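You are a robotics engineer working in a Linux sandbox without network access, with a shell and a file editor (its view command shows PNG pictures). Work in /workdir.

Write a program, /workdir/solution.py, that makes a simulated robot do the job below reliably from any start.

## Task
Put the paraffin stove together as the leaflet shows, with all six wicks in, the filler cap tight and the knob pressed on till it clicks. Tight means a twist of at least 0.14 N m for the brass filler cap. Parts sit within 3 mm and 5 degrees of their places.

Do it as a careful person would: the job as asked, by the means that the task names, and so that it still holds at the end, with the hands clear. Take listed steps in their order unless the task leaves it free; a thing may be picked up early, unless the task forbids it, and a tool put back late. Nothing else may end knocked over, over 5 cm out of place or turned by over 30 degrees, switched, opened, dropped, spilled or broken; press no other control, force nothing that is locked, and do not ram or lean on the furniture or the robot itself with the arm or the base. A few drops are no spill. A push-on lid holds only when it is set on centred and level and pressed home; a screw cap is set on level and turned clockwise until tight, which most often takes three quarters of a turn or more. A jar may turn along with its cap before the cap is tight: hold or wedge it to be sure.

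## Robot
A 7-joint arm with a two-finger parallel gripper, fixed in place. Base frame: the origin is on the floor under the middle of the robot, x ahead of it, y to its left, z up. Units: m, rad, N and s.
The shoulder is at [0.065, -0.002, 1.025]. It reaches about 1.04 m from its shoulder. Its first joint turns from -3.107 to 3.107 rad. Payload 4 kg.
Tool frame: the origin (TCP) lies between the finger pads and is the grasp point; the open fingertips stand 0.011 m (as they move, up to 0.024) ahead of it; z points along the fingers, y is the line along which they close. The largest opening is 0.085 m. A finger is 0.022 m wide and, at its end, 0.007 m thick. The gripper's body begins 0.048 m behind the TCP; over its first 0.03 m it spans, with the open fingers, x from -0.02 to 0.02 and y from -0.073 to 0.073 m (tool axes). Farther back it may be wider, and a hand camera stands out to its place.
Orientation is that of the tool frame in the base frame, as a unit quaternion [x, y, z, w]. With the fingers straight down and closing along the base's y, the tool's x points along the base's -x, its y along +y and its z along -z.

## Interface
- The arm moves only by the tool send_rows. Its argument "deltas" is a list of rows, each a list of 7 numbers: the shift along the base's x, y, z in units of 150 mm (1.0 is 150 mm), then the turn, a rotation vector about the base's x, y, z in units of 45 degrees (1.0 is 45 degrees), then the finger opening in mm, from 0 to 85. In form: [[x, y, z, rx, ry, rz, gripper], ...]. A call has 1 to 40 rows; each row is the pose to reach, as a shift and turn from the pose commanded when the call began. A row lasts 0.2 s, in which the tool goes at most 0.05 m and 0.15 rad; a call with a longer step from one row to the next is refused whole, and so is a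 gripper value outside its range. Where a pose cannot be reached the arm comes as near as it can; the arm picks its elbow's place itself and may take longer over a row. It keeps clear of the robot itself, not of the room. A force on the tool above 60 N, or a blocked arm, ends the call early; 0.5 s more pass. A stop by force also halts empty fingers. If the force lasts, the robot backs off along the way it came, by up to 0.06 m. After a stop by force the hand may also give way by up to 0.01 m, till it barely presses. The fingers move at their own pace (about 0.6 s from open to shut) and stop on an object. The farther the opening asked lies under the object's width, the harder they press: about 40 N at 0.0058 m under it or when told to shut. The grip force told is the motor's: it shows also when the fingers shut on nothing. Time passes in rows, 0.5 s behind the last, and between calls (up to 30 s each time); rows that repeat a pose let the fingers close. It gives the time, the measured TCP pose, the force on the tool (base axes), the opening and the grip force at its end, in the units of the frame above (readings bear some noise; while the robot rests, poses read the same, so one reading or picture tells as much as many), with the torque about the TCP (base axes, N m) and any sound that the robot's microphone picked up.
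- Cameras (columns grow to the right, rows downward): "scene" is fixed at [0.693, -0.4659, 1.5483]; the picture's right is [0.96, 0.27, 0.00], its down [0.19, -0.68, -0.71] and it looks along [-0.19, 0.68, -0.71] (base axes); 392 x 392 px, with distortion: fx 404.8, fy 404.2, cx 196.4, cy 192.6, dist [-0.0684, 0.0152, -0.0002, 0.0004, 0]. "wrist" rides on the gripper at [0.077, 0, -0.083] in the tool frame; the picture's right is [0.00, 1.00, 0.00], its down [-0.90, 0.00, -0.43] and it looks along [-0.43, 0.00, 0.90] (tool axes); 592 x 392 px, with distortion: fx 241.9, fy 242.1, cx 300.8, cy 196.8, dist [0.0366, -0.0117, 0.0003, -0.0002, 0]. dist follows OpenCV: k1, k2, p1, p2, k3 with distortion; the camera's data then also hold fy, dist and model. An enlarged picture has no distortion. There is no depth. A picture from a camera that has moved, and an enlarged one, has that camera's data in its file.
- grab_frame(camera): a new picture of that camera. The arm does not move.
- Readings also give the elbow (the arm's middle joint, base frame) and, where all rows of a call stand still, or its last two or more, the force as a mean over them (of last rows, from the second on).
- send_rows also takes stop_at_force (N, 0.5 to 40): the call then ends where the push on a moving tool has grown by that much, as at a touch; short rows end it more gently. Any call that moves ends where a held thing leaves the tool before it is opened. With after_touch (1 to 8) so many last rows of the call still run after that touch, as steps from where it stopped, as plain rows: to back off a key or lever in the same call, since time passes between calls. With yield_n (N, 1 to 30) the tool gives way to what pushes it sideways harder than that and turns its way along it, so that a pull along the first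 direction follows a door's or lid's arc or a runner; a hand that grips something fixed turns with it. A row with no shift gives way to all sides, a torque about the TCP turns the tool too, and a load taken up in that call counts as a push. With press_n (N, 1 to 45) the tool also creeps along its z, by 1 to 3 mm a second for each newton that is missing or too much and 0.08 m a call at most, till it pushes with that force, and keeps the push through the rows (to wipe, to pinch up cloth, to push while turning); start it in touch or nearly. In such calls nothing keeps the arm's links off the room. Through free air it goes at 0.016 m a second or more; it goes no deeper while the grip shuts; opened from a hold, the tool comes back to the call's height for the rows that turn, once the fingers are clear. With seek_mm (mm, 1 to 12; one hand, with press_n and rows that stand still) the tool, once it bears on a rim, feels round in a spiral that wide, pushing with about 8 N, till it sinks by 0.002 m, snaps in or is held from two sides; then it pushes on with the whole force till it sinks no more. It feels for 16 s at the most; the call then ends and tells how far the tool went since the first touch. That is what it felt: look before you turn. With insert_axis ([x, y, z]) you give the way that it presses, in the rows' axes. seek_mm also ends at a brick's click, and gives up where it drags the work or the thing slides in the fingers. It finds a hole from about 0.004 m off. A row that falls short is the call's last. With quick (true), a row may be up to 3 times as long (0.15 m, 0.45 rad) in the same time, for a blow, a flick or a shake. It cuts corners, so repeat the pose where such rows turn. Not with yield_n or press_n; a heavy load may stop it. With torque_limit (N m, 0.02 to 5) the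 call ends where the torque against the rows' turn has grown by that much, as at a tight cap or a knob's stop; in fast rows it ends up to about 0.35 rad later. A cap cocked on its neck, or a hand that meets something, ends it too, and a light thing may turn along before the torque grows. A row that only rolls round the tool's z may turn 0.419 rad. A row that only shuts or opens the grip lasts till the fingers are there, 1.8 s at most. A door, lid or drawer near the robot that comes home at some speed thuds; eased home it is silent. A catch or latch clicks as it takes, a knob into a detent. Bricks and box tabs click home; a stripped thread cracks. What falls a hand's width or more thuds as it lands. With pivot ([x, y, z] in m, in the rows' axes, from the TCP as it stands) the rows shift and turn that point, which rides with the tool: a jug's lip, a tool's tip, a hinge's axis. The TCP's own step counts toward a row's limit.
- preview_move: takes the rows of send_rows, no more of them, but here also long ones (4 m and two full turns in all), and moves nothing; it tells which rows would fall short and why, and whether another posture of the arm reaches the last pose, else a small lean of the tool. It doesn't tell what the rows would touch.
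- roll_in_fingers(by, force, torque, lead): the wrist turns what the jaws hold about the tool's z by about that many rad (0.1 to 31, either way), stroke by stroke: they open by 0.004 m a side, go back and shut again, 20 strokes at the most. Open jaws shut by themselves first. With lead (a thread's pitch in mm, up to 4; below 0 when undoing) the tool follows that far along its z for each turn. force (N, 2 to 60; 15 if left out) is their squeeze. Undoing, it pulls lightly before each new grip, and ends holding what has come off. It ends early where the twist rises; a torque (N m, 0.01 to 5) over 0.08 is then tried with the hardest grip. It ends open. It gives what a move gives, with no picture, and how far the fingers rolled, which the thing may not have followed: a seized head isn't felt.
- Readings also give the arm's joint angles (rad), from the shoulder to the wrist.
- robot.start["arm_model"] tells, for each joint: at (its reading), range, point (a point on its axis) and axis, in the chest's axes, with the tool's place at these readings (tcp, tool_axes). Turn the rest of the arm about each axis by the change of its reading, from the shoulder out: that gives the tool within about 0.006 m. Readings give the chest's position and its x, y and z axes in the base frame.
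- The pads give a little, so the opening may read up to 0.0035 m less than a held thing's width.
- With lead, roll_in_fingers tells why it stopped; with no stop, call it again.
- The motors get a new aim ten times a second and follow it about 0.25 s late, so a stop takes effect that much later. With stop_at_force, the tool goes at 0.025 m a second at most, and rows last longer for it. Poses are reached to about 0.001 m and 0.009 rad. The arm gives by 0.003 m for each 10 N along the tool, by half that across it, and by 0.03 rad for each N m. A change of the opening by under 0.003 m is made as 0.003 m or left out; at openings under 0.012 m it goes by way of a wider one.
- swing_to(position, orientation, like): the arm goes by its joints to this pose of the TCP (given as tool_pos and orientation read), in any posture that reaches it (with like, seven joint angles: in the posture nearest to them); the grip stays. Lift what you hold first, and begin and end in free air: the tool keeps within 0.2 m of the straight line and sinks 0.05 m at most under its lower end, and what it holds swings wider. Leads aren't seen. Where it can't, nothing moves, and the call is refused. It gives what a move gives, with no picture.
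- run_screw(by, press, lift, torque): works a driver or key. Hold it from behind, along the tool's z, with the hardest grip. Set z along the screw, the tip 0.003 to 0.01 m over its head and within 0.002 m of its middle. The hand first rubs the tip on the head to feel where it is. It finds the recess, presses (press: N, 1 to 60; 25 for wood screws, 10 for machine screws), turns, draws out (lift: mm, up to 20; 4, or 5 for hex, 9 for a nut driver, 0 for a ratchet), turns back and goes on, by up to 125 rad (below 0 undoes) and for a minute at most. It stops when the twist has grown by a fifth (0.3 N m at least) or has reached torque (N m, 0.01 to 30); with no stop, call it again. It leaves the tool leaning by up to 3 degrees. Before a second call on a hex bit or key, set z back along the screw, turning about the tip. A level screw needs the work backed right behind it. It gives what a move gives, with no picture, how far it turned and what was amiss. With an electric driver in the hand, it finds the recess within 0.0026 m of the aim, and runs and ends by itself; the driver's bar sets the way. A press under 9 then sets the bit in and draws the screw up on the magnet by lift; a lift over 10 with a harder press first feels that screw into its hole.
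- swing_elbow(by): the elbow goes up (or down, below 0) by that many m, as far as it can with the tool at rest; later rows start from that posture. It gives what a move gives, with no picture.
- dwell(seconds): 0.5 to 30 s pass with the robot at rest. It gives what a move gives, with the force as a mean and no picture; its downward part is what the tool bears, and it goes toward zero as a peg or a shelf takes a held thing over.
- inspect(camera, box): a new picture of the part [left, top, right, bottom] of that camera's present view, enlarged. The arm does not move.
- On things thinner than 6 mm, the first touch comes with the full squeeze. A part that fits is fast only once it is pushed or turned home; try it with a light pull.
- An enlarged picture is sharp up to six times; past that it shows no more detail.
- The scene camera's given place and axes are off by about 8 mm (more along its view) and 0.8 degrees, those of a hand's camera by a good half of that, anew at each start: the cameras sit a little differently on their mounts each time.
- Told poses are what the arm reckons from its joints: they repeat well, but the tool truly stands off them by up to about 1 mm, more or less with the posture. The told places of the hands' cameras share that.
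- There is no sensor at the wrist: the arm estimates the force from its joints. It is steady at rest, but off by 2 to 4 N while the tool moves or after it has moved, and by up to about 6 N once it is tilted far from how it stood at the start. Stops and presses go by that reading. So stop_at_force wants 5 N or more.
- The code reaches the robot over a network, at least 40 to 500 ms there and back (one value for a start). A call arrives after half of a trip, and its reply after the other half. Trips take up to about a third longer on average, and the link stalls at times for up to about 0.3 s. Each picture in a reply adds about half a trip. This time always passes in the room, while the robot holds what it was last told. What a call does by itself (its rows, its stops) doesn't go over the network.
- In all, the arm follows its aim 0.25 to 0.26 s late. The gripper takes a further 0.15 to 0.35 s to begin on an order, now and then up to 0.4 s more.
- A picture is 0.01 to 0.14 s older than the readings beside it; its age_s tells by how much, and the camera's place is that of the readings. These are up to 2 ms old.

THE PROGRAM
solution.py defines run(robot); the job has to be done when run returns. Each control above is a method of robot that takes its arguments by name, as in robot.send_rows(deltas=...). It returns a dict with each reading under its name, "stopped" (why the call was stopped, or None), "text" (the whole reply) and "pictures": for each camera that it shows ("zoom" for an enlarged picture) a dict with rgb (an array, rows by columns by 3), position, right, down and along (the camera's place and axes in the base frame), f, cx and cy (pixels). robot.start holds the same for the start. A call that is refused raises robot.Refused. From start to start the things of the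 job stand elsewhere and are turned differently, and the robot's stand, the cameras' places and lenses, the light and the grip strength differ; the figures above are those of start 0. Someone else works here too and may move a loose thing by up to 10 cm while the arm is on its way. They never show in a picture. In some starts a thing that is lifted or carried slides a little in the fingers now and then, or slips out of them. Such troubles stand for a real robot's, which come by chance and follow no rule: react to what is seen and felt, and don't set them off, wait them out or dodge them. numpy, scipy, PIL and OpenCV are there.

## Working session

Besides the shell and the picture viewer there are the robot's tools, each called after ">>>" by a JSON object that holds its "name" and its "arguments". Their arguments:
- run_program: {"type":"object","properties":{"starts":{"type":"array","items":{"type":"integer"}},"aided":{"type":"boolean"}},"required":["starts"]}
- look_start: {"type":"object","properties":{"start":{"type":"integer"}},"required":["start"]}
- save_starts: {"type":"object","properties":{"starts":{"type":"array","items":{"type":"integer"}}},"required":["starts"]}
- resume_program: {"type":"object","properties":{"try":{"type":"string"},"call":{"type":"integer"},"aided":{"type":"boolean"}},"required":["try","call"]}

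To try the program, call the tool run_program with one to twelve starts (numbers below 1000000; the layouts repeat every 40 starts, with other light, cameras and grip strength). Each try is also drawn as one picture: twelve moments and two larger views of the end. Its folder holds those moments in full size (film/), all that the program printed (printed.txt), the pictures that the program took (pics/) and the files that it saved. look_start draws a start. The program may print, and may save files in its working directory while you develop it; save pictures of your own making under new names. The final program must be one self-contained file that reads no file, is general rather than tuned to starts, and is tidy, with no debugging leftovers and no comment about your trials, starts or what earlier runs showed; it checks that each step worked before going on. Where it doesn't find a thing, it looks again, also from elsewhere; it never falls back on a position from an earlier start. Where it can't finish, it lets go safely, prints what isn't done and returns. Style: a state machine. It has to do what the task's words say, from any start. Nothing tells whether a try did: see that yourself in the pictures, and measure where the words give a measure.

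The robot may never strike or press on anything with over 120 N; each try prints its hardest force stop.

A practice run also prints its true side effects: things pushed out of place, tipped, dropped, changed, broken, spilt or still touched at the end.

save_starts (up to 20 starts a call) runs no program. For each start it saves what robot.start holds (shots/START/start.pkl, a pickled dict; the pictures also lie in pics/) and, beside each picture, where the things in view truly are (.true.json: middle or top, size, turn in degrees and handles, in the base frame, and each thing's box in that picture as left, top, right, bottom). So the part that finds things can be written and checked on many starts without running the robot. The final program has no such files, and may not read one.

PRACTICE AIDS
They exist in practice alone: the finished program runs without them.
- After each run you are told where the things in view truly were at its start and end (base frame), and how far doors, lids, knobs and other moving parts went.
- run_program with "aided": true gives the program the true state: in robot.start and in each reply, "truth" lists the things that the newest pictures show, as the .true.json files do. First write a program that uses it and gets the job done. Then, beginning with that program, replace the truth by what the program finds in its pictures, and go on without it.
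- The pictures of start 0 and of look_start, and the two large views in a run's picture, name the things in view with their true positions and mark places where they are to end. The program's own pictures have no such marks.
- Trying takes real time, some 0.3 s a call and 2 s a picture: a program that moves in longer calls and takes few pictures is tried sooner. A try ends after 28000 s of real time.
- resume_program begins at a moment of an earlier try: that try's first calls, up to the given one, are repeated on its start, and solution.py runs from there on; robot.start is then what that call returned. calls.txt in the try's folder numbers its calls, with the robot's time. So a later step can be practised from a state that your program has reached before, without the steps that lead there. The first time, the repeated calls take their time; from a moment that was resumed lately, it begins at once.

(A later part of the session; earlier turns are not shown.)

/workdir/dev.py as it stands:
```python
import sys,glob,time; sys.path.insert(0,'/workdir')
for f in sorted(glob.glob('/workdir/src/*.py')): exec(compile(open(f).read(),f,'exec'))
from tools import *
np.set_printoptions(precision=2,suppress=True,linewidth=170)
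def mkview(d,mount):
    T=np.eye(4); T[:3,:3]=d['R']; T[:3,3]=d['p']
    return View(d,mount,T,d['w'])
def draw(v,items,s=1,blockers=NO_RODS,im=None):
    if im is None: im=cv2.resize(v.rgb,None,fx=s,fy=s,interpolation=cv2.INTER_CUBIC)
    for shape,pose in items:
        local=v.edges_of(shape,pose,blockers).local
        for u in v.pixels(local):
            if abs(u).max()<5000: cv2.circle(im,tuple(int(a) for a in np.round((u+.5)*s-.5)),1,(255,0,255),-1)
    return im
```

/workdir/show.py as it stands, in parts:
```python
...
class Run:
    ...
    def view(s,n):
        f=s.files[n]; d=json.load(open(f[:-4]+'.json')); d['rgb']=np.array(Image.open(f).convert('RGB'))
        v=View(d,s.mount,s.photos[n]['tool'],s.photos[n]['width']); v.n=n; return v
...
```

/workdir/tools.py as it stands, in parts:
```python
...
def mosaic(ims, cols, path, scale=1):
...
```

```bash
cd /workdir; cat src/h_job.py
```

```text
# ---------------------------------------------------------------- the job

CAP_TORQUE, CAP_LEAD = 0.25, 2.0    # N m, mm
MOST_TRIES = 16                     # for one step


class Hopeless(Exception):
    """The job cannot be finished."""


class Job:
    """The state machine. Each state is a method that gives the next state, or None at the end."""

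    def __init__(self, robot):
        self.robot = robot
        self.arm, self.room = Arm(robot), Room()
        self.eyes = Eyes(self.arm, self.room)
        self.surveys = self.steps_done = 0
        self.part = self.grip = None
        self.waiting = None     # the step's own part, while another one is taken out of its way
        self.gripped = None     # the part's pose in the tool's frame when it was gripped, or after it last slid
        self.held = None        # the same, as last measured
        self.tries = self.detours = self.misses = 0
        self.failed = []        # tool poses that have gone wrong in this step
        self.target = None      # the tool pose that the hand is on its way to
        self.trouble = None

    @property
    def step(self):
        return STEPS[self.steps_done]

    def run(self):
        state = self.find_tank
        while state:
            try:
                state = state()
            except (Trouble, self.robot.Refused) as trouble:
                print(f"{state.__name__}: {trouble}")
                self.trouble, state = trouble, self.again(self.recover)
            except Hopeless as reason:
                print(f"{state.__name__}: {reason}")
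                state = self.give_up

    def again(self, state):
        """The state with which to try once more, unless the step has been tried too often."""
        self.tries += 1
        return state if self.tries < MOST_TRIES else self.give_up

    def planner(self):
        return Planner(self.room, self.part, None if self.waiting else self.step, self.failed, self.detours)

    # ---- finding the things

    def find_tank(self):
        arm, eyes, room = self.arm, self.eyes, self.room
        room.tank.pose = None
        arm.move(within_reach(moved(arm.tool, UP * max(room.table + 0.42 - arm.tool[2, 3], 0))))
        all_round = [at_height(SHOULDER + 0.55 * compass(angle * DEG), room.table) for angle in (45, 0, 90, -45, -90)]
        for place in eyes.green_places(arm.scene()) + all_round:
            arm.swing_to(viewpoint(place, 0.42, azimuth_of(place), arm, room))
            room.tank.pose = eyes.spot_tank()
            if room.tank.pose is not None and eyes.calibrate():
                return self.survey
        raise Hopeless("the tank is not to be seen")

    def survey(self):
        room = self.room
        self.eyes.survey(self.surveys)
        self.surveys += 1
        missing = any(thing.pose is None for thing in (room.rack, *room.parts))
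        return self.survey if missing and self.surveys < 3 else self.choose_part

    def choose_part(self):
        """Takes up the next step with the part of its kind that is easiest to get at."""
        room = self.room
        self.tries, self.detours, self.failed, self.waiting = 0, 0, [], None
        if self.steps_done == len(STEPS):
            return self.finish
        for part in room.seated():
            if part.step is self.step:
                self.part = part
                return self.fasten
        known = [part for part in room.loose(self.step.kind) if part.pose is not None]
        if not known:
            self.part = room.loose(self.step.kind)[0]
            return self.search
        self.part = min(known, key=lambda part: flat_distance(part.middle, room.tank.middle))
        return self.approach

    def search(self):
        """Finds a part that is not where it was thought to be."""
        room, part = self.room, self.part
        if part.base is room.rack and self.eyes.follow_rack():
            return self.approach
        part.lose()
        self.eyes.find_stove()
        if not self.eyes.search(part):
            raise Hopeless(f"the {part.kind.name} is not to be seen")
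        for step in room.open_steps(part.kind):
            if room.is_on_seat(part.pose, step):
                part.base, part.step = room.tank, step
                return self.fasten if step is self.step else self.choose_part
        if flat_distance(part.middle, room.tank.middle) < 0.1 and part.middle[2] > room.table + 0.05:
            part.base = room.tank
        return self.approach

    # ---- taking a part to its seat

    def approach(self):
        """Goes to the part, and measures it from high above and from near by."""
        arm, eyes, part = self.arm, self.eyes, self.part
        self.grip = self.planner().best_grip()[1]
        if self.grip is None:
            return self.make_room
        self.target, on_part = self.grip.tool, inverse(part.pose) @ self.grip.tool
        arm.opening = self.grip.opening
        eyes.cruise_over(drawn_back(self.target, 0.045))
        if eyes.measure_loose(part):
            arm.move(drawn_back(part.pose @ on_part, 0.045), step=0.018)
            if eyes.measure_loose(part):
                self.target = part.pose @ on_part
                return self.take_hold
        raise Trouble(f"the {part.kind.name} is not where it was")

    def make_room(self):
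        """Frees a part that the hand cannot get at: another that stands round it is set aside, or it is shoved."""
        part = self.part
        around = [other for other in self.room.loose() if other is not part and other.pose is not None
                  and flat_distance(other.middle, part.middle) < 0.75 * other.shape.extent - part.shape.extent / 2]
        if around and not self.waiting:
            self.waiting, self.part = part, around[0]
            return self.again(self.approach)
        return self.shove

    def shove(self):
        """Pushes the part with the shut fingers to where there is more room."""
        arm, tools = self.arm, self.planner().best_shove()
        if tools is None:
            raise Hopeless(f"the {self.part.kind.name} lies where the hand cannot get at it")
        self.target, arm.opening = tools[0], 0
        self.eyes.cruise_over(drawn_back(self.target, 0.04))
        arm.move(drawn_back(self.target, 0.04), step=0.018)
        self.reach(self.target)
        arm.feel(tools[1])
        arm.move(within_reach(drawn_back(arm.tool, 0.04)), step=0.01)
        self.failed.append(self.target)
        return self.again(self.search)

    def reach(self, tool):
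        """Goes gently to a pose at which the fingertips may just touch something."""
        arm = self.arm
        if arm.feel(tool, 8):
            if norm(origin(tool) - origin(arm.tool)) > 3 * MM:
                raise Trouble("the hand met something")
            arm.nudge(UP * 0.8 * MM)

    def take_hold(self):
        arm, part, tool, width = self.arm, self.part, self.target, self.grip.width
        arm.move(drawn_back(tool, 0.03))
        self.reach(tool)
        arm.set_opening(0)
        if not max(width - 3 * MM, 0.8 * MM) < arm.width < width + 3 * MM:
            raise Trouble(f"the fingers did not close on the {part.kind.name}")
        self.held = moved(inverse(arm.tool) @ tool, origin(inverse(arm.tool) @ tool) * (0, -1, 0)) @ self.grip.held
        arm.holding, arm.sounds, part.base, self.gripped, self.misses = True, [], None, self.held, 0
        return self.carry

    def check_hold(self):
        """Measures the part in the hand. Tells whether it still sits there about as it did."""
        before = self.held
        self.held, has_slid = self.eyes.measure_held(self.part, self.gripped)
        self.gripped = self.held if has_slid else self.gripped
        self.part.pose = self.arm.tool @ self.held
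        return self.part.shape.apart(before, self.held) < 6 * MM

    def lift_toward(self, planner):
        """Lifts the part, and takes it toward the target till it is high enough. Gives the rest of the way."""
        arm, room, shape = self.arm, self.room, self.part.shape
        load = apply(self.held, np.vstack([shape.skin, shape.middle]))
        balls = np.vstack([hand_balls(arm.width), np.c_[load, np.full(len(load), 2 * MM)]])
        stove_top = max(thing.skin[:, 2].max() for thing in (room.tank, *room.seated())) + 4 * MM
        columns = np.vstack([columns_over(planner.rods), [*room.tank.middle[:2], 0.16, stove_top]])
        way = route(arm.tool, self.target, balls, columns, room.table, 0.016, planner.ground)
        summit = int(np.argmax([pose[2, 3] > way[-1][2, 3] - 2 * MM for pose in way]))
        lifts = np.arange(0.02, way[0][2, 3] - arm.tool[2, 3] - 0.02, 0.02)
        arm.move(*[within_reach(moved(arm.tool, UP * lift), origin(self.held)) for lift in lifts], way[0], step=0.012)
        if summit:
            arm.move(*way[1:summit + 1], step=0.03)
        return way[summit:]

    def carry(self):
        """Takes the part over its seat or its resting place, with a look at it before it passes over the stove."""
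        planner = self.planner()
        setting = (planner.best_setting(self.held, self.grip.width, aside=self.misses > 2)[1]
                   or planner.best_setting(self.held, self.grip.width)[1])
        if setting is None:
            raise Hopeless(f"there is no way to set the {self.part.kind.name} down")
        self.target = setting.tool
        way = self.lift_toward(planner)
        if not self.check_hold():
            return self.again(self.carry)
        self.arm.travel(way, step=0.03)
        return self.line_up if setting.on_seat else self.set_down

    def tool_for(self, height):
        """The tool pose that holds the part level and straight over its seat, its foot at this height."""
        pose, seat = self.target @ self.held, self.room.seat(self.step)
        pose = turned(pose, swing(axis(pose), UP), origin(pose))
        if self.part.kind.symmetry:
            pose = turned(pose, UP * wrap(yaw(seat) - yaw(pose), self.part.kind.symmetry), origin(pose))
        return moved(pose, at_height(origin(seat), self.room.table + height) - origin(pose)) @ inverse(self.held)

    def line_up(self):
        """Brings the part just over its guide, measuring it and the stove till they agree."""
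        arm, room, part, step = self.arm, self.room, self.part, self.step
        for _ in range(6):
            planned, steady = origin(room.seat(step)), self.check_hold()
            if not self.eyes.measure_stove(planned):
                raise Trouble("the tank is not where it was")
            if not steady or flat_distance(planned, origin(room.seat(step))) > 0.012:
                return self.again(self.carry)
            wanted = self.tool_for((step.entry + 5) * MM)
            off = origin(wanted @ self.held) - origin(part.pose)
            if norm(off[:2]) < 1.2 * MM and abs(off[2]) < 4 * MM and tilt_of(part.pose) < 1.2 * DEG:
                break
            if off[2] < -6 * MM and norm(off[:2]) > 3 * MM:
                arm.move(moved(arm.tool, at_height(off, 0)), step=0.01)
            if arm.feel(wanted, 8):
                arm.rise(0.012)
        return self.lower

    def lower(self):
        """Lowers the part till it rests on its seat, or till it will slide home by itself."""
        arm, room, part, step = self.arm, self.room, self.part, self.step
        planned = (self.target @ self.held)[2, 3] - room.table
        seat = step.seat[2] * MM
        arm.feel(self.tool_for(np.clip(planned, seat + 1.5 * MM, seat + 21 * MM) if step.drop else seat - 2 * MM))
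        part.pose = arm.tool @ self.held
        if part.pose[2, 3] - room.table < (step.entry - 6 if step.drop else step.seat[2] + 3.5) * MM:
            return self.let_go
        arm.rise(room.table + (step.entry + 5) * MM - part.pose[2, 3])
        self.misses += 1
        return self.again(self.line_up if self.misses <= 2 else self.carry)

    def release(self):
        arm = self.arm
        arm.set_opening(self.grip.width + RELEASE_BY)
        arm.move(within_reach(drawn_back(arm.tool, 0.045)), step=0.01)

    def let_go(self):
        """Leaves the part on its seat and checks that it is there."""
        room, part = self.room, self.part
        self.release()
        part.pose = frame(origin(room.seat(self.step)), UP * yaw(part.pose))
        found = self.eyes.measure_seated(part)
        if found.score < STILL_THERE or not room.is_on_seat(found.pose, self.step):
            raise Trouble(f"the {part.kind.name} is not seen on its seat")
        part.pose, part.base, part.step = found.pose, room.tank, self.step
        return self.fasten

    def set_down(self):
        """Puts the part on bare table, to take a better hold of it or to have it out of the way."""
        self.arm.feel(moved(self.target, -UP * 3 * MM))
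        if self.arm.tool[2, 3] > self.target[2, 3] + 8 * MM:
            raise Trouble(f"the {self.part.kind.name} met something on its way down")
        self.part.pose = self.target @ self.held
        self.release()
        if self.waiting:
            self.part, self.waiting = self.waiting, None
            return self.again(self.search)
        self.detours += 1
        return self.again(self.approach)

    # ---- making the knob and the cap fast

    def fasten(self):
        return {KNOB: self.press_knob, CAP: self.tighten_cap}.get(self.part.kind, self.step_done)

    def fast_height(self):
        return self.room.table + (self.step.seat[2] - self.step.sink) * MM

    def go_over(self, point, opening, pitches):
        """Takes the hand over a point. Gives the steepest tool pose in reach that has the fingertips there."""
        arm, room = self.arm, self.room
        rods, balls = room.obstacles(without=[self.part]), hand_balls(opening)
        tools = [hand_down(point, azimuth_of(point) + turn, pitch) @ frame(-UP * fingertip(opening))
                 for pitch, turn in product(pitches, np.arange(-90, 91, 15) * DEG)]
        choices = [(strain(tool) + strain(moved(tool, UP * 0.03)) + 10 * pitch_of(tool), tool) for tool in tools]
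        self.target = cheapest(choices, lambda tool: crowding(place_balls(tool, balls), rods, room.table))[1]
        if self.target is None:
            raise Hopeless(f"the {self.part.kind.name} is out of reach")
        self.eyes.cruise_over(moved(self.target, UP * 0.03))
        return self.target

    def press_knob(self):
        """Presses on the knob with the shut fingertips, harder and harder and always straight down, till it clicks."""
        arm, part = self.arm, self.part
        if not arm.has_heard("snap"):
            arm.opening = 0
            tool = self.go_over(apply(part.pose, UP * 18 * MM), 0, np.arange(0, 21, 4) * DEG)
            if pitch_of(tool) > DEG:
                tool = moved(tool, compass(heading_of(tool)) * 8 * MM + UP * 0.011 * np.sin(pitch_of(tool)))
            arm.move(moved(tool, UP * 0.02), moved(tool, UP * 0.004), step=0.015)
            arm.nudge(np.zeros(3))
            rest, inward = arm.force.copy(), -compass(azimuth_of(origin(tool)))
            arm.feel(moved(tool, -UP * 0.004), 5)
            for push in (8, 14, 20, 26, 32, 38, 44, 50, 50):
                if not arm.has_heard("snap"):
                    missing = UP * push - (arm.force - rest)
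                    arm.nudge((-missing * (0.3, 0.3, 0.65) + inward * missing[2] * 0.1) * MM)
            arm.rise(0.05)
        if not arm.has_heard("snap"):
            raise Trouble("the knob did not click")
        part.pose[2, 3] = self.fast_height()
        return self.step_done

    def tighten_cap(self):
        """Screws the cap down till the twist says that it is tight, and sees that it has gone home."""
        arm, part = self.arm, self.part
        width = CAP.holds[0].width * MM
        arm.opening = width + OPEN_BY
        tool = self.go_over(apply(part.pose, UP * 3 * MM), width, [0])
        arm.move(moved(tool, UP * 0.018), step=0.015)
        if arm.feel(tool, 8):
            raise Trouble("the hand met something")
        tight = arm.screw(3.5, CAP_TORQUE, CAP_LEAD)
        arm.set_opening(width + OPEN_BY)
        arm.rise(0.045)
        part.pose[2, 3] = self.fast_height()
        if not tight or not self.eyes.measure_stove():
            raise Trouble("the cap did not get tight")
        found = self.eyes.measure_seated(part, play_up=2)
        if found.score < STILL_THERE or found.pose[2, 3] > self.fast_height() + 2.5 * MM:
            raise Trouble("the cap has not gone home")
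        return self.step_done

    def step_done(self):
        self.steps_done += 1
        return self.choose_part

    # ---- trouble, and the end

    def recover(self):
        """Backs away from what went wrong, and goes on with the part in the hand or looks for it again."""
        arm, part = self.arm, self.part
        if isinstance(self.trouble, Slipped):
            part.pose = arm.tool @ self.held
        elif self.target is not None:
            self.failed.append(self.target)
        if part is not None and not arm.holding and self.grip is not None:
            arm.set_opening(max(arm.opening, self.grip.width + RELEASE_BY))
            arm.follow([within_reach(drawn_back(arm.tool, 0.04))], 4 * MM, np.inf, stop_at_force=15)
        arm.rise(0.04)
        if isinstance(self.trouble, FellShort):
            arm.rise(max(self.room.table + 0.3 - arm.tool[2, 3], 0))
            arm.unwind()
        if part is None:
            return self.survey if self.surveys else self.find_tank
        self.misses += 1
        return self.carry if arm.holding else self.search

    def give_up(self):
        """Tells what is left undone, sets down what the hand holds and takes the hand clear."""
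        arm = self.arm
        print("Not done:", ", ".join(step.kind.name for step in STEPS[self.steps_done:]))
        for action in (self.go_aside, self.put_down, lambda: arm.rise(0.1)):
            try:
                action()
            except (Trouble, self.robot.Refused) as trouble:
                print(f"give_up: {trouble}")

    def go_aside(self):
        """Takes what the hand holds over bare table, if there is a place for it."""
        if self.arm.holding:
            planner = self.planner()
            setting = planner.best_setting(self.held, self.grip.width, aside=True)[1]
            if setting:
                self.target = setting.tool
                self.arm.move(*self.lift_toward(planner), step=0.03)

    def put_down(self):
        """Lowers what the hand holds till it rests on something, and lets go of it."""
        arm = self.arm
        if arm.holding:
            lowest = apply(arm.tool @ self.held, self.part.shape.skin)[:, 2].min()
            arm.feel(moved(arm.tool, UP * (self.room.table - 3 * MM - lowest)))
            self.release()

    def finish(self):
        self.arm.rise(0.08)
        print("The stove is complete.")


def run(robot):
    Job(robot).run()
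```

```bash
cd /workdir; cp -r src src_v6; cat t13.py; cat t45.py; cat exp/hooks.py; cat exp/drops.py; cat mk.sh; cat sub.py; cat t44.py; cat show.py
```

```text
from show import *
TN = {'knob':'red wick knob','filler cap':'brass filler cap','wick':'cotton wick','inner sleeve':'inner burner sleeve','outer sleeve':'outer burner sleeve','chimney':'green chimney','leg':'stove leg','top ring':'black top ring','pan support':'pan support','tank':'stove tank'}
class FakeArm:
    def __init__(s,R,e): s.R,s.e=R,e; s.tool=e['snap']['tool']; s.width=e['snap']['width']; s.k=0; s.opening=e['snap']['opening']
    def photo(s,*a): s.k+=1; return s.R.view(s.e['views'][min(s.k,len(s.e['views']))-1])
import dev
FITS=[]; _f=dev.fit
def _fit(*a,**k): r=_f(*a,**k); FITS.append(r); return r
dev.fit=_fit
if __name__=='__main__':
  ims=[]
  for run in sys.argv[2:]:
    R=Run(run); print(run); prev=None
    for e in R.log:
        if e['what']=='approach': prev=None
        if e['what']=='measure_held':
            room,part=R.room(e['snap'])
            if not re.search(sys.argv[1],part.kind.name): continue
            n=e['views'][0]; t=R.truth(n,TN[part.kind.name]); tool=e['snap']['tool']; prior=e['args'][0] if prev is None else prev
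            FITS.clear(); t0=time.time(); low=(tool@prior)[2,3]-room.table<(STEPS[e['snap']['done']].entry+10)*MM and flat_distance(origin(tool@prior),room.tank.middle)<.1; res=prev=Eyes(FakeArm(R,e),room).measure_held(part,prior,12 if low else 5); sl=part.shape.apart(res,prior)>.004; FITS[1:]=[best_of(FITS[1:])]; dt=time.time()-t0
            if not t: continue
            c=apply(tool@res,part.shape.middle); t=min(t,key=lambda t:norm(t['centre']-c))
            tk=R.truth(n,'stove tank'); off=(np.array(tk[0]['centre'])-room.tank.middle) if tk else 0
            sym=part.kind.symmetry/DEG or 1e-3
            print(n,part.kind.name,' '.join('%.2f/%.0f'%(m.score,m.merit) for m in FITS),'err(tool)',np.round(((np.array(t['centre'])-off-c)@tool[:3,:3])*1e3,1),'yaw err %.1f'%wrap(t['yaw']-yaw(tool@res)/DEG,sym),'tilt',t['tilt'],'fit %.1f'%(tilt_of(tool@res)/DEG),'w %.1f'%(e['snap']['width']*1e3),'%.1fs'%dt,'SLID'*int(sl),'low'*int(low),('phi %.0f'%(((lambda g:(-bearing(g)+90*DEG)*np.sign(res[1,3])*np.sign(1))(origin(inverse(res)))/DEG)%120) if part.kind is RING else ''),'apart %.1f'%(norm(apply(FITS[0].pose,part.shape.skin)-apply(FITS[1].pose,part.shape.skin)).max()*1e3),'ratio %.2f'%(FITS[1].merit/max(FITS[0].merit,1)))
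            if n in (184,188,177,176,168,193): ims.append(draw(R.view(n),[(part.shape,tool@res)]))
  if ims: mosaic(ims[:6],3,'tmp/show.png',.8)
"""confirm scores, true and false, by kind"""
import sys,re,glob,collections,numpy as np
T=collections.defaultdict(list);F=collections.defaultdict(list)
for a in sys.argv[1:]:
  for d in sorted(glob.glob(f'/workdir/runs/{a}*')):
    for l in open(d+'/printed.txt'):
        m=re.search(r'confirm v \[(\d+).*LOCATE (.*) score (\S+) size (\d+) \((\S+) (\S+) (\S+)\) tilt (\S+).*?(?:T-e \[(.*?)\] tilt (\d+)|$)',l)
        if not m: continue
        if m[9] is None: (T if float(m[3])>.6 else F)[m[2]].append((float(m[3]),d[-2:]+':'+m[1])); continue
        e=np.linalg.norm([float(x) for x in m[9].split()]); dt=abs(float(m[8])-float(m[10]))
        (T if e<6 else F)[m[2]].append((float(m[3]),d[-2:]+':'+m[1]+'(t%s/%s e%.0f)'%(m[8][:-2],m[10],e)))
for k in T: print(k,'TRUE',len(T[k]),' '.join('%.2f %s'%x for x in sorted(T[k])[:7]),'\n    FALSE',len(F[k]),' '.join('%.2f %s'%x for x in sorted(F[k])[::-1][:6]))


# ======== development hooks
import pickle, time, functools, sys
np.set_printoptions(precision=1, suppress=True, linewidth=200)
DEV = dict(job=None, n=0, log=[], photos=[], t0=time.process_time(), clock=0, calls=0, drop=None, drops={}, skip=False, rng=np.random.default_rng(1))
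def _pose_txt(p):
    if p is None: return 'None'
    j = DEV['job']; z = j.room.table
    return '(%.1f %.1f %.1f) tilt %.1f dir %.0f yaw %.1f' % (p[0,3]*1e3, p[1,3]*1e3, (p[2,3]-z)*1e3, tilt_of(p)/DEG, bearing(axis(p))/DEG, yaw(p)/DEG)
def _snap(job):
    r = job.room; T = [r.tank, r.rack, *r.parts]
    return dict(mount=job.arm.mount.offset, table=r.table, opening=job.arm.opening, tool=job.arm.tool, width=job.arm.width, done=job.steps_done, part=T.index(job.part) if job.part in T else None,
        things=[(None if t.pose is None else t.pose.copy(), T.index(t.base) if t.base else None, [s is t.step for s in STEPS].index(True) if t.step else None) for t in T])
def _state(name):
    f = getattr(Job, name)
    @functools.wraps(f)
    def g(self, *a):
        DEV['job'] = self
        print('>>', name, self.step.kind.name if self.steps_done < len(STEPS) else '', 't=%.0f cpu=%.0f call=%d' % (DEV['clock'], time.process_time()-DEV['t0'], DEV['calls']))
        if name in ('choose_part', 'approach'): DEV['log'].append(dict(what=name, snap=_snap(self), call=DEV['calls']))
        return f(self, *a)
    setattr(Job, name, g)
for _n in 'find_tank survey choose_part search approach make_room shove take_hold carry line_up lower let_go set_down press_knob tighten_cap recover give_up finish'.split(): _state(_n)
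_read0 = Arm._read
def _read(self, r):
    DEV['clock'] = r.get('clock', 0); DEV['q'] = r.get('joint angles')
    extra = [l for l in r.get('text','').split('\n') if l and l.split(':')[0] not in ('clock','tool_pos','orientation','wrist_force','moment','gripper_width','grasp_force','joint angles','elbow','chest position','chest axes','mean force') and 'joints allow' not in l]
    if r.get('stopped') or r.get('heard') or ('out of reach' in r.get('text','') and 'short by' in r['text']):
        print('   !!', (r.get('stopped') or '').replace('the force on the tool changed by as much as was asked; the commanded pose now lies on the row\'s line, as far along as the tool got','TOUCH'), '|', r.get('heard'), '| F', np.array(r['wrist_force']), 'w %.1f' % (r['gripper_width']*1e3), 'tcp', np.array(r['tool_pos'])*1e3, 'q', np.array(r['joint angles']), [e[:190] for e in extra if not e.startswith(('stopped','heard','stops so'))])
    return _read0(self, r)
Arm._read = _read
_photo0 = Arm.photo
def _photo(self, *a, **k):
    v = _photo0(self, *a, **k); v.n = DEV['n']; DEV['n'] += 1; DEV['photos'].append(dict(tool=v.tool, width=v.width, truth=DEV.get('truth'), clock=DEV['clock'], tag=DEV.get('tag')))
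    return v
Arm.photo = _photo
TN = {'knob':'red wick knob','filler cap':'brass filler cap','wick':'cotton wick','inner sleeve':'inner burner sleeve','outer sleeve':'outer burner sleeve','chimney':'green chimney','leg':'stove leg','top ring':'black top ring','pan support':'pan support','tank':'stove tank'}
def _true(kind, pose):
    T = DEV.get('truth') or []
    T = T.get('things', []) if isinstance(T, dict) else T
    L = [t for t in T if t['name'] == TN[kind.name]]
    if not L or pose is None: return ''
    c = apply(pose, kind.shape.middle)
    t = min(L, key=lambda t: norm(t['centre'] - c))
    return '| T-e %s tilt %s yaw %s' % ((t['centre'] - c) * 1e3, t['tilt'], t['yaw'])
def _keep(name, *results):
    f = globals()[name]
    def g(*a, **k):
        r = f(*a, **k); DEV.setdefault('r_' + name, []).append(r); return r
    globals()[name] = g
_keep('fit'); _keep('settle')
def _eye(name, report):
    f = getattr(Eyes, name)
    def g(self, *a, **k):
        job = DEV['job']; snap = _snap(job); n0 = DEV['n']; DEV['r_fit'] = []; DEV['r_settle'] = []; t0 = time.process_time()
        r = f(self, *a, **k)
        ns = [v.n for v in a[1]] if name == 'locate' else list(range(n0, DEV['n']))
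        print('     ', name, 'v', ns, report(self, r, *a))
        DEV['log'].append(dict(what=name, snap=snap, after=_snap(job), views=ns, args=[x for x in a if isinstance(x, np.ndarray)], result=tuple(r) if isinstance(r, Match) else r, call=DEV['calls']))
        return r
    setattr(Eyes, name, g)
_eye('measure_loose', lambda e, r, p: 'score %.2f %s %s' % (DEV['r_settle'][-1].score, _pose_txt(DEV['r_settle'][-1].pose), _true(p.kind, DEV['r_settle'][-1].pose)))
_eye('measure_stove', lambda e, r, *a: 'scores %s %s %s' % (' '.join('%.2f' % m.score for m in DEV['r_settle']), _pose_txt(e.room.tank.pose), _true(TANK, e.room.tank.pose)))
_eye('measure_held', lambda e, r, p, h: '%s %s change %s %.1fdeg w %.1f %s' % (' '.join('%.2f/%.0f' % (m.score, m.merit) for m in DEV['r_fit'][:3]), 'SLID' * int(r[1]), (origin(e.arm.tool @ r[0]) - origin(e.arm.tool @ h)) * 1e3, turn_along([r[0], h]) / DEG, e.arm.width * 1e3, _true(p.kind, e.arm.tool @ r[0])))
_eye('measure_seated', lambda e, r, p, *a: '%s score %.2f off %s tilt %.1f yaw %.1f %s' % (' '.join('%.2f/%.0f' % (m.score, m.merit) for m in DEV['r_fit']), r.score, (origin(r.pose) - origin(e.room.seat(DEV['job'].step))) * 1e3, tilt_of(r.pose) / DEG, wrap(yaw(r.pose) - yaw(e.room.tank.pose), p.kind.symmetry or 1e-3) / DEG, _true(p.kind, r.pose)))
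_eye('locate', lambda e, r, p, *a: 'candidates %d cpu %.0f' % (len(r), time.process_time() - DEV['t0']))
_eye('confirm', lambda e, r, p, *a: 'LOCATE %s score %.2f size %.0f %s %s' % (p.kind.name, r.score, r.size, _pose_txt(r.pose), _true(p.kind, r.pose)))
def _tool_txt(t): return 'rel %.0f pitch %.0f roll %.0f' % (wrap(heading_of(t)-azimuth_of(origin(t)))/DEG, pitch_of(t)/DEG, np.arcsin(t[2,1])/DEG)
_bg0 = Planner.best_grip
def _bg(self):
    c, g = _bg0(self)
    if g is not None: print('      grip cost %.2f' % c, g.family, _tool_txt(g.tool), 'crowd %.1f' % self.crowding(g.tool, g.opening), 'open %.0f' % ((g.opening - g.width) * 1e3), _pose_txt(self.part.pose))
    return c, g
Planner.best_grip = _bg
_bs0 = Planner.best_setting
def _bs(self, held, width, bound=np.inf, aside=False):
    c, s = _bs0(self, held, width, bound, aside)
    if s is not None and np.isinf(bound): print('      setting cost %.2f' % c, 'seat' if s.on_seat else 'ASIDE', _tool_txt(s.tool), _pose_txt(s.tool @ held))
    return c, s
Planner.best_setting = _bs
_sh0 = Planner.best_shove
def _sh(self):
    t = _sh0(self)
    if t is not None: print('      SHOVE', _tool_txt(t[0]), origin(t[0]) * 1e3, (origin(t[1]) - origin(t[0])) * 1e3)
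    return t
Planner.best_shove = _sh
_route0 = route
def route(start, goal, balls, columns, table, spacing, ground=None):
    way = _route0(start, goal, balls, columns, table, spacing, ground)
    job = DEV['job']
    if ground:
        DEV['log'].append(dict(what='route', snap=_snap(job), way=np.array(way), load=balls[-1], goal=goal))
        key = job.steps_done
        if DEV['drops'].get(key, 0) > 0:
            pts = [origin(start) + UP * h for h in np.arange(0, way[0][2,3] - start[2,3], .016)] + [origin(p) for p in way]
            pts = [p for p in pts if p[2] > start[2,3] + 0.05] or pts[-1:]
            DEV['drop'] = pts[DEV['rng'].integers(len(pts))]
    return way
_send0 = Arm._send
def _send(self, poses, **o):
    if DEV['drop'] is not None and self.holding:
        hit = [k for k, p in enumerate(poses) if norm(origin(p) - DEV['drop']) < 0.016]
        if hit:
            k = max(hit[0] - 1, 0); poses = (poses + poses[-1:] * 3)[:k + 4][:40]; DEV['drop'] = None; DEV['drops'][DEV['job'].steps_done] -= 1
            rows = [[*(origin(p) - origin(self.aim)) / 0.15, *rotvec_of(p @ inverse(self.aim)) / (np.pi / 4), 0 if i < k else min(self.width * 1e3 + 14, 85)] for i, p in enumerate(poses)]
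            self.holding = False; self._read(self.robot.send_rows(deltas=np.array(rows).tolist())); self._read(self.robot.dwell(seconds=.6)); self.opening = self.width
            print('   DROPPED on purpose at', origin(self.tool) * 1e3); raise Slipped('dropped on purpose')
    return _send0(self, poses, **o)
Arm._send = _send
class _Counter:
    def __init__(s, r): s._r = r
    def __getattr__(s, n):
        a = getattr(s._r, n)
        if n in ('Refused', 'start'): return a
        def f(**k):
            DEV['calls'] += 1
            r = a(**k)
            if r.get('truth') is not None: DEV['truth'] = r['truth']
            return r
        return f
_give0 = Job.give_up
def _give(self):
    if not DEV['skip'] or self.part is None or self.step.kind in (RING, PAN): return _give0(self)
    if self.step.kind is LEG: STEPS[14:] = []
    if self.waiting: self.part = self.waiting
    print('SKIPPING', self.step.kind.name); _give0(self)
    if self.arm.holding: self.release()
    self.part.lose(); self.part.kind = RACK; self.steps_done += 1
    return self.choose_part
Job.give_up = _give
def run(robot):
    try:
        job = Job(_Counter(robot)); DEV['job'] = job
        DEV['rng'] = np.random.default_rng(int(abs(robot.start['tool_pos'][0]) * 1e6) + DEV.get('seed', 0))
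        job.run()
    except Exception:
        import traceback; traceback.print_exc(file=sys.stdout); print('CRASH')
    finally:
        r = job.room
        pickle.dump(dict(log=DEV['log'], photos=DEV['photos'], clutter=r.clutter, free=r.free, map_points=r.map_points, cam=job.arm.camera_in_tool), open('log.pkl', 'wb'))
        print(' ' * 3000)

DEV['drops'] = {k: 1 for k in range(16)}; DEV['skip'] = True; DEV['seed'] = 0
#!/bin/bash
cd /workdir; cat src/*.py "$@" > solution.py; python -c "import solution"
def sub(f,a,b,n=1):
    f=f if '/' in f else [x for x in __import__('glob').glob('/workdir/src/*.py') if x.split('/')[-1].startswith(f)][0]
    s=open(f).read(); assert a in s,(f,a); open(f,'w').write(s.replace(a,b) if n==0 else s.replace(a,b,n))
from t29 import *
for name,R,e in cases(sys.argv[1:]):
    room,part=R.room(e['snap']); step=STEPS[e['snap']['done']]; P=Planner(room,part,step,[],0)
    tools=P.best_shove()
    for t in tools:
        B=place_balls(t,hand_balls(0)); D=rod_distances(B[:,:3],P.rods)-B[:,3:]; i,j=np.unravel_index(D.argmin(),D.shape)
        print(txt(t),origin(t)*1e3,'crowd %.1f'%P.crowding(t,0),'gap %.1f'%(D.min()*1e3),hand_balls(0)[i]*1e3,P.rods[j]*1e3)
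        leg=[p for p in room.loose(LEG)]; D=rod_distances(B[:,:3],np.vstack([p.rods for p in leg])).min(1)-B[:,3]; print('   leg gap',D.min()*1e3,hand_balls(0)[D.argmin()]*1e3)
"""show.py run [view numbers, suffix - for no overlay]: overlays the logged room"""
from dev import *
class Run:
    def __init__(s,run):
        s.dir=f'/workdir/runs/{run}' if '_' in run else glob.glob(f'/workdir/runs/{run}*')[0]
        s.files=sorted(glob.glob(s.dir+'/pics/*_zoom.png'),key=lambda f:int(f.split('/')[-1].split('_')[0])); s.d=pickle.load(open(s.dir+'/log.pkl','rb')); s.log=s.d['log']; s.photos=s.d['photos']
        s.mount=Mount(); s.mount.offset=[e for e in s.log if 'snap' in e][-1]['snap']['mount']
    def view(s,n):
        f=s.files[n]; d=json.load(open(f[:-4]+'.json')); d['rgb']=np.array(Image.open(f).convert('RGB'))
        v=View(d,s.mount,s.photos[n]['tool'],s.photos[n]['width']); v.n=n; return v
    def entry(s,n): return [e for e in s.log if n in e.get('views',())][-1]
    def room(s,snap):
        r=Room(); r.table=snap['table']; r.clutter=s.d['clutter']; r.free=s.d['free']; r.map_points=s.d['map_points']; T=[r.tank,r.rack,*r.parts]
        for t,(p,b,st) in zip(T,snap['things']): t.pose=None if p is None else p.copy(); t.base=None if b is None else T[b]; t.step=None if st is None else STEPS[st]
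        return r,(None if snap['part'] is None else T[snap['part']])
    def truth(s,n,name):
        T=s.photos[n]['truth'] or []; T=T.get('things',[]) if isinstance(T,dict) else T
        return [t for t in T if name in t['name']]
    def result(s,n):
        e=s.entry(n); room,part=s.room(e['after']); w=e['what']
        if w=='measure_stove': return room.stove(),room.tank.pose,room.rods(without=[room.tank,*room.seated()])
        if w=='measure_held': return part.shape,e['snap']['tool']@(e['result'][0] if isinstance(e['result'],tuple) else e['result']),NO_RODS
        if w=='measure_loose': return part.shape,part.pose,room.rods(without=[part])
        return part.shape,e['result'][2],room.rods(without=[part])
if __name__=='__main__':
    R=Run(sys.argv[1]); ims=[]
    for a in sys.argv[2:]:
        n=int(a.rstrip('-')); v=R.view(n)
        if a.endswith('-'): ims.append(v.rgb.copy())
        else: sh,p,b=R.result(n); ims.append(draw(v,[(sh,p)],blockers=b))
        cv2.putText(ims[-1],a,(5,20),0,.6,(255,255,0),2)
    mosaic(ims,2 if len(ims)<=4 else 3,'/workdir/tmp/show.png',1 if len(ims)<=4 else .8)
```

```bash
cd /workdir; ls runs | tail -12; ls runs/026_start17 | head; cat an.py; cat st.py; df -h . | tail -1
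```

```text
024_start14
024_start15
025_start10
025_start11
025_start12
025_start13
025_start14
025_start9
026_start16
026_start17
026_start18
026_start19
calls.txt
film
film.png
log.pkl
pics
printed.txt
solution.py
"""an.py run [from-regex]: prints the anomalies of runs"""
import sys,glob,re
for d in sorted(glob.glob(f'/workdir/runs/{sys.argv[1]}*')):
    L=[l.rstrip() for l in open(d+'/printed.txt') if l.strip()]
    print('=====',d[14:])
    if len(sys.argv)>2:
        k=[i for i,l in enumerate(L) if re.search(sys.argv[2],l)]
        n=int(sys.argv[3]) if len(sys.argv)>3 else 999
        if k: print('\n'.join(l[:210] for l in L[k[0]:k[0]+n]))
        continue
    state=''
    for l in L:
        if l.startswith('>>'):
            state=l[3:]
            if re.match('search|set_down|give_up|finish|unwind',state): print(l)
        elif not l.startswith(' ') or 'LOCATE' in l or 'DROPPED' in l or 'ASIDE' in l: print('  ',l.strip()[:170],'' if l.startswith(' ') else '['+state+']')
        elif '!!' in l and not re.search('knob|cap',state): print('  ',re.sub(r'; the commanded pose is now the measured one|\| None| q \[.*?\]| \[\]','',l.strip())[:190],'['+state.split(' t=')[0]+']')
"""st.py run: one line per step of a drop test"""
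import sys,glob,re
for d in sorted(glob.glob(f'/workdir/runs/{sys.argv[1]}*')):
    print('=====',d[14:]); row=None; k=0
    for l in open(d+'/printed.txt'):
        l=l.rstrip()
        if l.startswith('>> choose_part'):
            if row: print(' '.join(row)[:int(sys.argv[2]) if len(sys.argv)>2 else 420])
            row=[re.sub(r' t=.* call=',' @',l[15:])+':']
        elif row is None: continue
        elif 'LOCATE' in l:
            m=re.search(r'v \[(\d+).*score (\S+) size \d+ (?:\((\S+) (\S+) (\S+)\) tilt (\S+)|None)',l)
            if float(m[2])>.3: row.append('L%s[%s z%.0f t%.0f]'%(m[1],m[2],float(m[5]),float(m[6])))
            else: row.append('l')
        elif 'DROPPED' in l: row.append('DROP')
        elif 'left the tool' in l: row.append('SLIP')
        elif 'SHOVE' in l: row.append('shove')
        elif 'ASIDE' in l: row.append('aside')
        elif l.startswith('SKIP'): row.append('SKIP')
        elif l and not l.startswith((' ','>>','Not done')) and 'on purpose' not in l and 'has left' not in l: row.append('<'+re.sub(r'the |is |lies where hand ','',l.split(': ',1)[-1])[-32:]+'>')
    print(' '.join(row))
/dev/vda        252G  5.7G   76G   7% /
```

```bash
cd /workdir; python st.py 026 330; python t45.py 02
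```

```text
===== 026_start16
knob @36: DROP L25[0.79 z-0 t0]
filler cap @98: DROP L44[0.67 z17 t180] aside L54[0.85 z17 t180] aside aside
wick @293: DROP L126[0.67 z92 t0]
wick @346: DROP L145[0.78 z22 t0]
wick @399: DROP l L167[0.53 z-0 t0]
wick @458: DROP L186[0.58 z-0 t0]
wick @513: DROP L206[0.56 z5 t90] shove L213[0.57 z5 t90] aside
wick @611: DROP L236[0.72 z97 t90]
inner sleeve @670: DROP L259[0.78 z0 t0]
outer sleeve @724: DROP L278[0.75 z-0 t0]
chimney @778: <chimney not where it was> L296[0.78 z-0 t0] DROP L305[0.73 z-0 t0]
leg @856: <leg not where it was> l l l l l l l l l l l L367[0.34 z73 t15] L373[0.41 z6 t89] L376[0.39 z6 t89] L379[0.43 z14 t92] L385[0.39 z6 t89] L388[0.36 z6 t89] L391[0.36 z6 t89] l l l L409[0.45 z28 t87] L412[0.49 z25 t95] L415[0.36 z36 t89] l l l l l l l l l l l l <fingers did not close on leg> L472[0.48 z20 t88] L475[0.34 
leg @2098: DROP L765[0.67 z55 t0]
leg @2168: DROP L796[0.72 z6 t89]
 @2222: <The stove complete.>
===== 026_start17
knob @35: DROP l l l l l l l l l l l l l l L86[0.81 z14 t90] aside aside
filler cap @282: DROP L109[0.73 z16 t90] aside aside aside aside SKIP aside
wick @491: DROP L184[0.57 z-0 t0]
wick @541: DROP L204[0.74 z5 t90] aside <ck met something on its way down> aside <ck met something on its way down> aside
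wick @631: DROP L229[0.53 z0 t0]
wick @686: DROP L248[0.54 z0 t0]
wick @738: DROP L268[0.78 z5 t90] aside <ck met something on its way down> aside <ck met something on its way down> aside
wick @823: DROP L293[0.47 z-0 t0] l l l l l l l l L329[0.32 z5 t90] l L335[0.33 z12 t81] l l L347[0.35 z77 t2] l l l l l l L380[0.32 z24 t104] L383[0.39 z11 t90] L386[0.37 z28 t85] l l L398[0.34 z7 t90] l L407[0.36 z4 t86] l L416[0.33 z5 t90] L419[0.36 z11 t89] L422[0.33 z-1 t80] shove L429[0.75 z5 t90] aside <ck met something o
inner sleeve @1268: DROP L452[0.86 z0 t0]
outer sleeve @1322: DROP L471[0.76 z-0 t0]
chimney @1377: DROP L491[0.74 z-0 t0]
leg @1432: <leg not where it was> L510[0.62 z5 t6] DROP L520[0.72 z6 t89] aside
leg @1534: DROP L542[0.44 z0 t87] L545[0.46 z7 t89] l L554[0.46 z6 t92] L557[0.31 z19 t28] l L566[0.43 z9 t92] l L572[0.34 z3 t81] l l l L590[0.47 z6 t89] L593[0.45 z2 t88] L596[0.48 z5 t91] L602[0.40 z32 t94] L605[0.36 z-3 t77] L608[0.37 z32 t91] L614[0.38 z6 t89] L617[0.38 z6 t89] L620[0.37 z6 t89] L626[0.43 z28 t91] L629[0.33
leg @2415: DROP L855[0.66 z5 t89] shove L862[0.68 z5 t88] aside aside
 @2516: <The stove complete.>
===== 026_start18
knob @37: DROP L26[0.39 z20 t109] l l l l l l l l L62[0.71 z13 t84] aside
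filler cap @228: DROP L89[0.75 z16 t90] shove L96[0.75 z16 t90] shove L103[0.60 z17 t97] aside <filler cap not seen on its seat> L127[0.77 z117 t180] aside
wick @425: DROP L155[0.69 z105 t0]
wick @478: DROP L175[0.64 z60 t90] aside
wick @553: DROP l l l L213[0.50 z-0 t0] l l l l l l l l l l l l l l l l l l l l L297[0.32 z20 t77] l l l l l l L327[0.32 z5 t90]
wick @947: DROP L347[0.48 z-0 t0] l l l l l l l l l l l l l l l l l l l l L434[0.31 z24 t89] l l l l L458[0.33 z10 t87] l l
wick @1317: DROP L484[0.50 z55 t0]
wick @1371: DROP L504[0.48 z0 t0] l l l l l l l l l l l L552[0.32 z10 t82] l l l l l l l L588[0.32 z16 t76] l l l l l l l L621[0.33 z15 t91]
inner sleeve @1736: DROP l l l l l l l l l l L683[0.36 z101 t124] L686[0.33 z30 t13] L689[0.35 z69 t175] L695[0.71 z24 t90] aside aside
outer sleeve @1951: DROP L719[0.36 z44 t90] L722[0.33 z92 t0] l l L734[0.32 z85 t0] l L743[0.33 z85 t0] l l L755[0.34 z44 t90] L758[0.32 z44 t90] l l l l l l l l l l L803[0.33 z44 t90] L806[0.41 z27 t66] L809[0.53 z48 t80] shove l l l l L831[0.34 z44 t90] L834[0.33 z43 t93] L840[0.35 z40 t66] l L846[0.50 z47 t82] L852[0.47 z48 t
chimney @3852: DROP L1400[0.84 z89 t22]
leg @3910: DROP L1422[0.67 z6 t89] aside
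leg @3998: DROP L1453[0.71 z6 t89] aside
leg @4074: DROP L1476[0.71 z6 t89] aside aside
top ring @4150: DROP L1499[0.84 z-0 t0]
pan support @4201: DROP L1518[0.86 z0 t0]
 @4256: <The stove complete.>
===== 026_start19
knob @33: DROP L26[0.75 z14 t90] aside aside aside SKIP aside
filler cap @231: DROP L104[0.77 z-0 t3]
wick @293: DROP L126[0.48 z56 t0] l l l l l l l l l l l l l l l l l l l l
wick @592: DROP L238[0.51 z0 t0]
wick @644: DROP L258[0.72 z5 t90] aside
wick @712: DROP L281[0.50 z0 t0]
wick @766: DROP L301[0.50 z0 t0]
wick @818: DROP L321[0.52 z0 t0]
inner sleeve @874: DROP L340[0.76 z20 t87]
outer sleeve @929: DROP L359[0.77 z0 t0]
chimney @984: DROP l L388[0.76 z16 t16]
leg @1061: DROP L407[0.68 z6 t89] aside <leg not where it was> L418[0.72 z6 t89] aside aside
leg @1258: DROP L495[0.65 z56 t0]
leg @1313: DROP L514[0.38 z6 t89] L517[0.42 z9 t89] L520[0.33 z22 t87] L526[0.39 z19 t89] l l L538[0.74 z6 t89] aside
top ring @1452: DROP L565[0.69 z96 t67]
pan support @1520: DROP L586[0.81 z-0 t0]
 @1575: <The stove complete.>
outer sleeve TRUE 4 0.70 11:228(t0/0 e2) 0.75 16:278(t0/0 e1) 0.76 17:471(t0/0 e1) 0.77 19:359(t0/0 e1) 
    FALSE 186 0.56 18:1390(t61/90 e1539) 0.53 18:809(t80/90 e1506) 0.50 18:846(t82/90 e1509) 0.47 18:961(t94/90 e1517) 0.47 18:852(t84/90 e1484) 0.47 18:1103(t63/90 e1535)
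leg TRUE 14 0.55 14:151(t90/89 e2) 0.62 17:510(t6/6 e0) 0.65 19:495(t0/0 e1) 0.66 17:855(t88/89 e1) 0.67 16:765(t0/0 e1) 0.67 18:1422(t88/89 e1) 0.68 17:862(t88/89 e1) 
    FALSE 185 0.50 17:845(t89/0 e170) 0.50 17:703(t90/0 e209) 0.50 17:693(t88/0 e165) 0.49 17:700(t88/0 e169) 0.49 16:412(t94/0 e291) 0.48 17:596(t90/0 e171)
knob TRUE 4 0.71 18:62 0.75 19:26 0.79 16:25 0.81 17:86 
    FALSE 23 0.39 18:26 0.30 18:53 0.29 18:50 0.24 18:32 0.24 17:50 0.22 18:44
filler cap TRUE 8 0.60 18:103(t96/90 e1) 0.67 16:44(t180/180 e1) 0.73 17:109(t90/86 e1) 0.75 18:89(t90/89 e1) 0.75 18:96(t90/88 e1) 0.77 18:127(t180/180 e1) 0.77 19:104(t3/0 e1) 
    FALSE 0 
wick TRUE 24 0.47 17:293(t0/0 e1) 0.48 18:347(t0/0 e1) 0.48 18:504(t0/0 e1) 0.48 19:126(t0/0 e1) 0.50 18:213(t0/0 e1) 0.50 18:484(t0/0 e1) 0.50 19:281(t0/0 e0) 
    FALSE 142 0.54 17:248 0.53 17:229 0.39 17:383(t89/0 e402) 0.37 17:386(t85/0 e373) 0.36 17:419(t89/0 e496) 0.36 17:407(t86/0 e488)
inner sleeve TRUE 4 0.71 18:695(t90/90 e1) 0.76 19:340(t86/90 e2) 0.78 16:259(t0/0 e1) 0.86 17:452(t0/0 e1) 
    FALSE 13 0.36 18:683(t124/90 e241) 0.35 18:689(t174/90 e233) 0.33 18:686(t12/90 e228) 0.27 18:656(t81/90 e344) 0.27 18:644(t20/90 e345) 0.25 18:653(t80/90 e351)
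chimney TRUE 5 0.73 16:305(t0/0 e1) 0.74 17:491(t0/0 e1) 0.76 19:388(t15/164 e1) 0.78 16:296(t0/0 e1) 0.84 18:1400(t21/21 e1) 
    FALSE 1 0.13 19:379(t0/164 e350)
pan support TRUE 3 0.81 19:586(t0/0 e1) 0.85 16:607(t0/0 e1) 0.86 18:1518(t0/0 e2) 
    FALSE 0 
top ring TRUE 2 0.69 19:565(t66/67 e1) 0.84 18:1499(t0/0 e2) 
    FALSE 0 
```

```bash
cd /workdir; cat > t46.py <<'E'
from show import *
ims=[]
for a in sys.argv[1:]:
    r,n=a.split(':'); R=Run(r); n=int(n)
    for k in range(3):
        im=R.view(n+k).rgb; h,w=im.shape[:2]; ims.append(np.ascontiguousarray(im[:,w//2-h//2:w//2+h//2])); cv2.putText(ims[-1],'%s %d'%(r[-2:],n+k),(5,20),0,.6,(255,255,0),2)
mosaic(ims,6,'tmp/show.png',.6)
E
python t46.py 026_start19:26 026_start17:109 026_start17:86 026_start18:62 026_start18:89 026_start18:103 026_start16:44 026_start16:25
```

```text
(no output)
```

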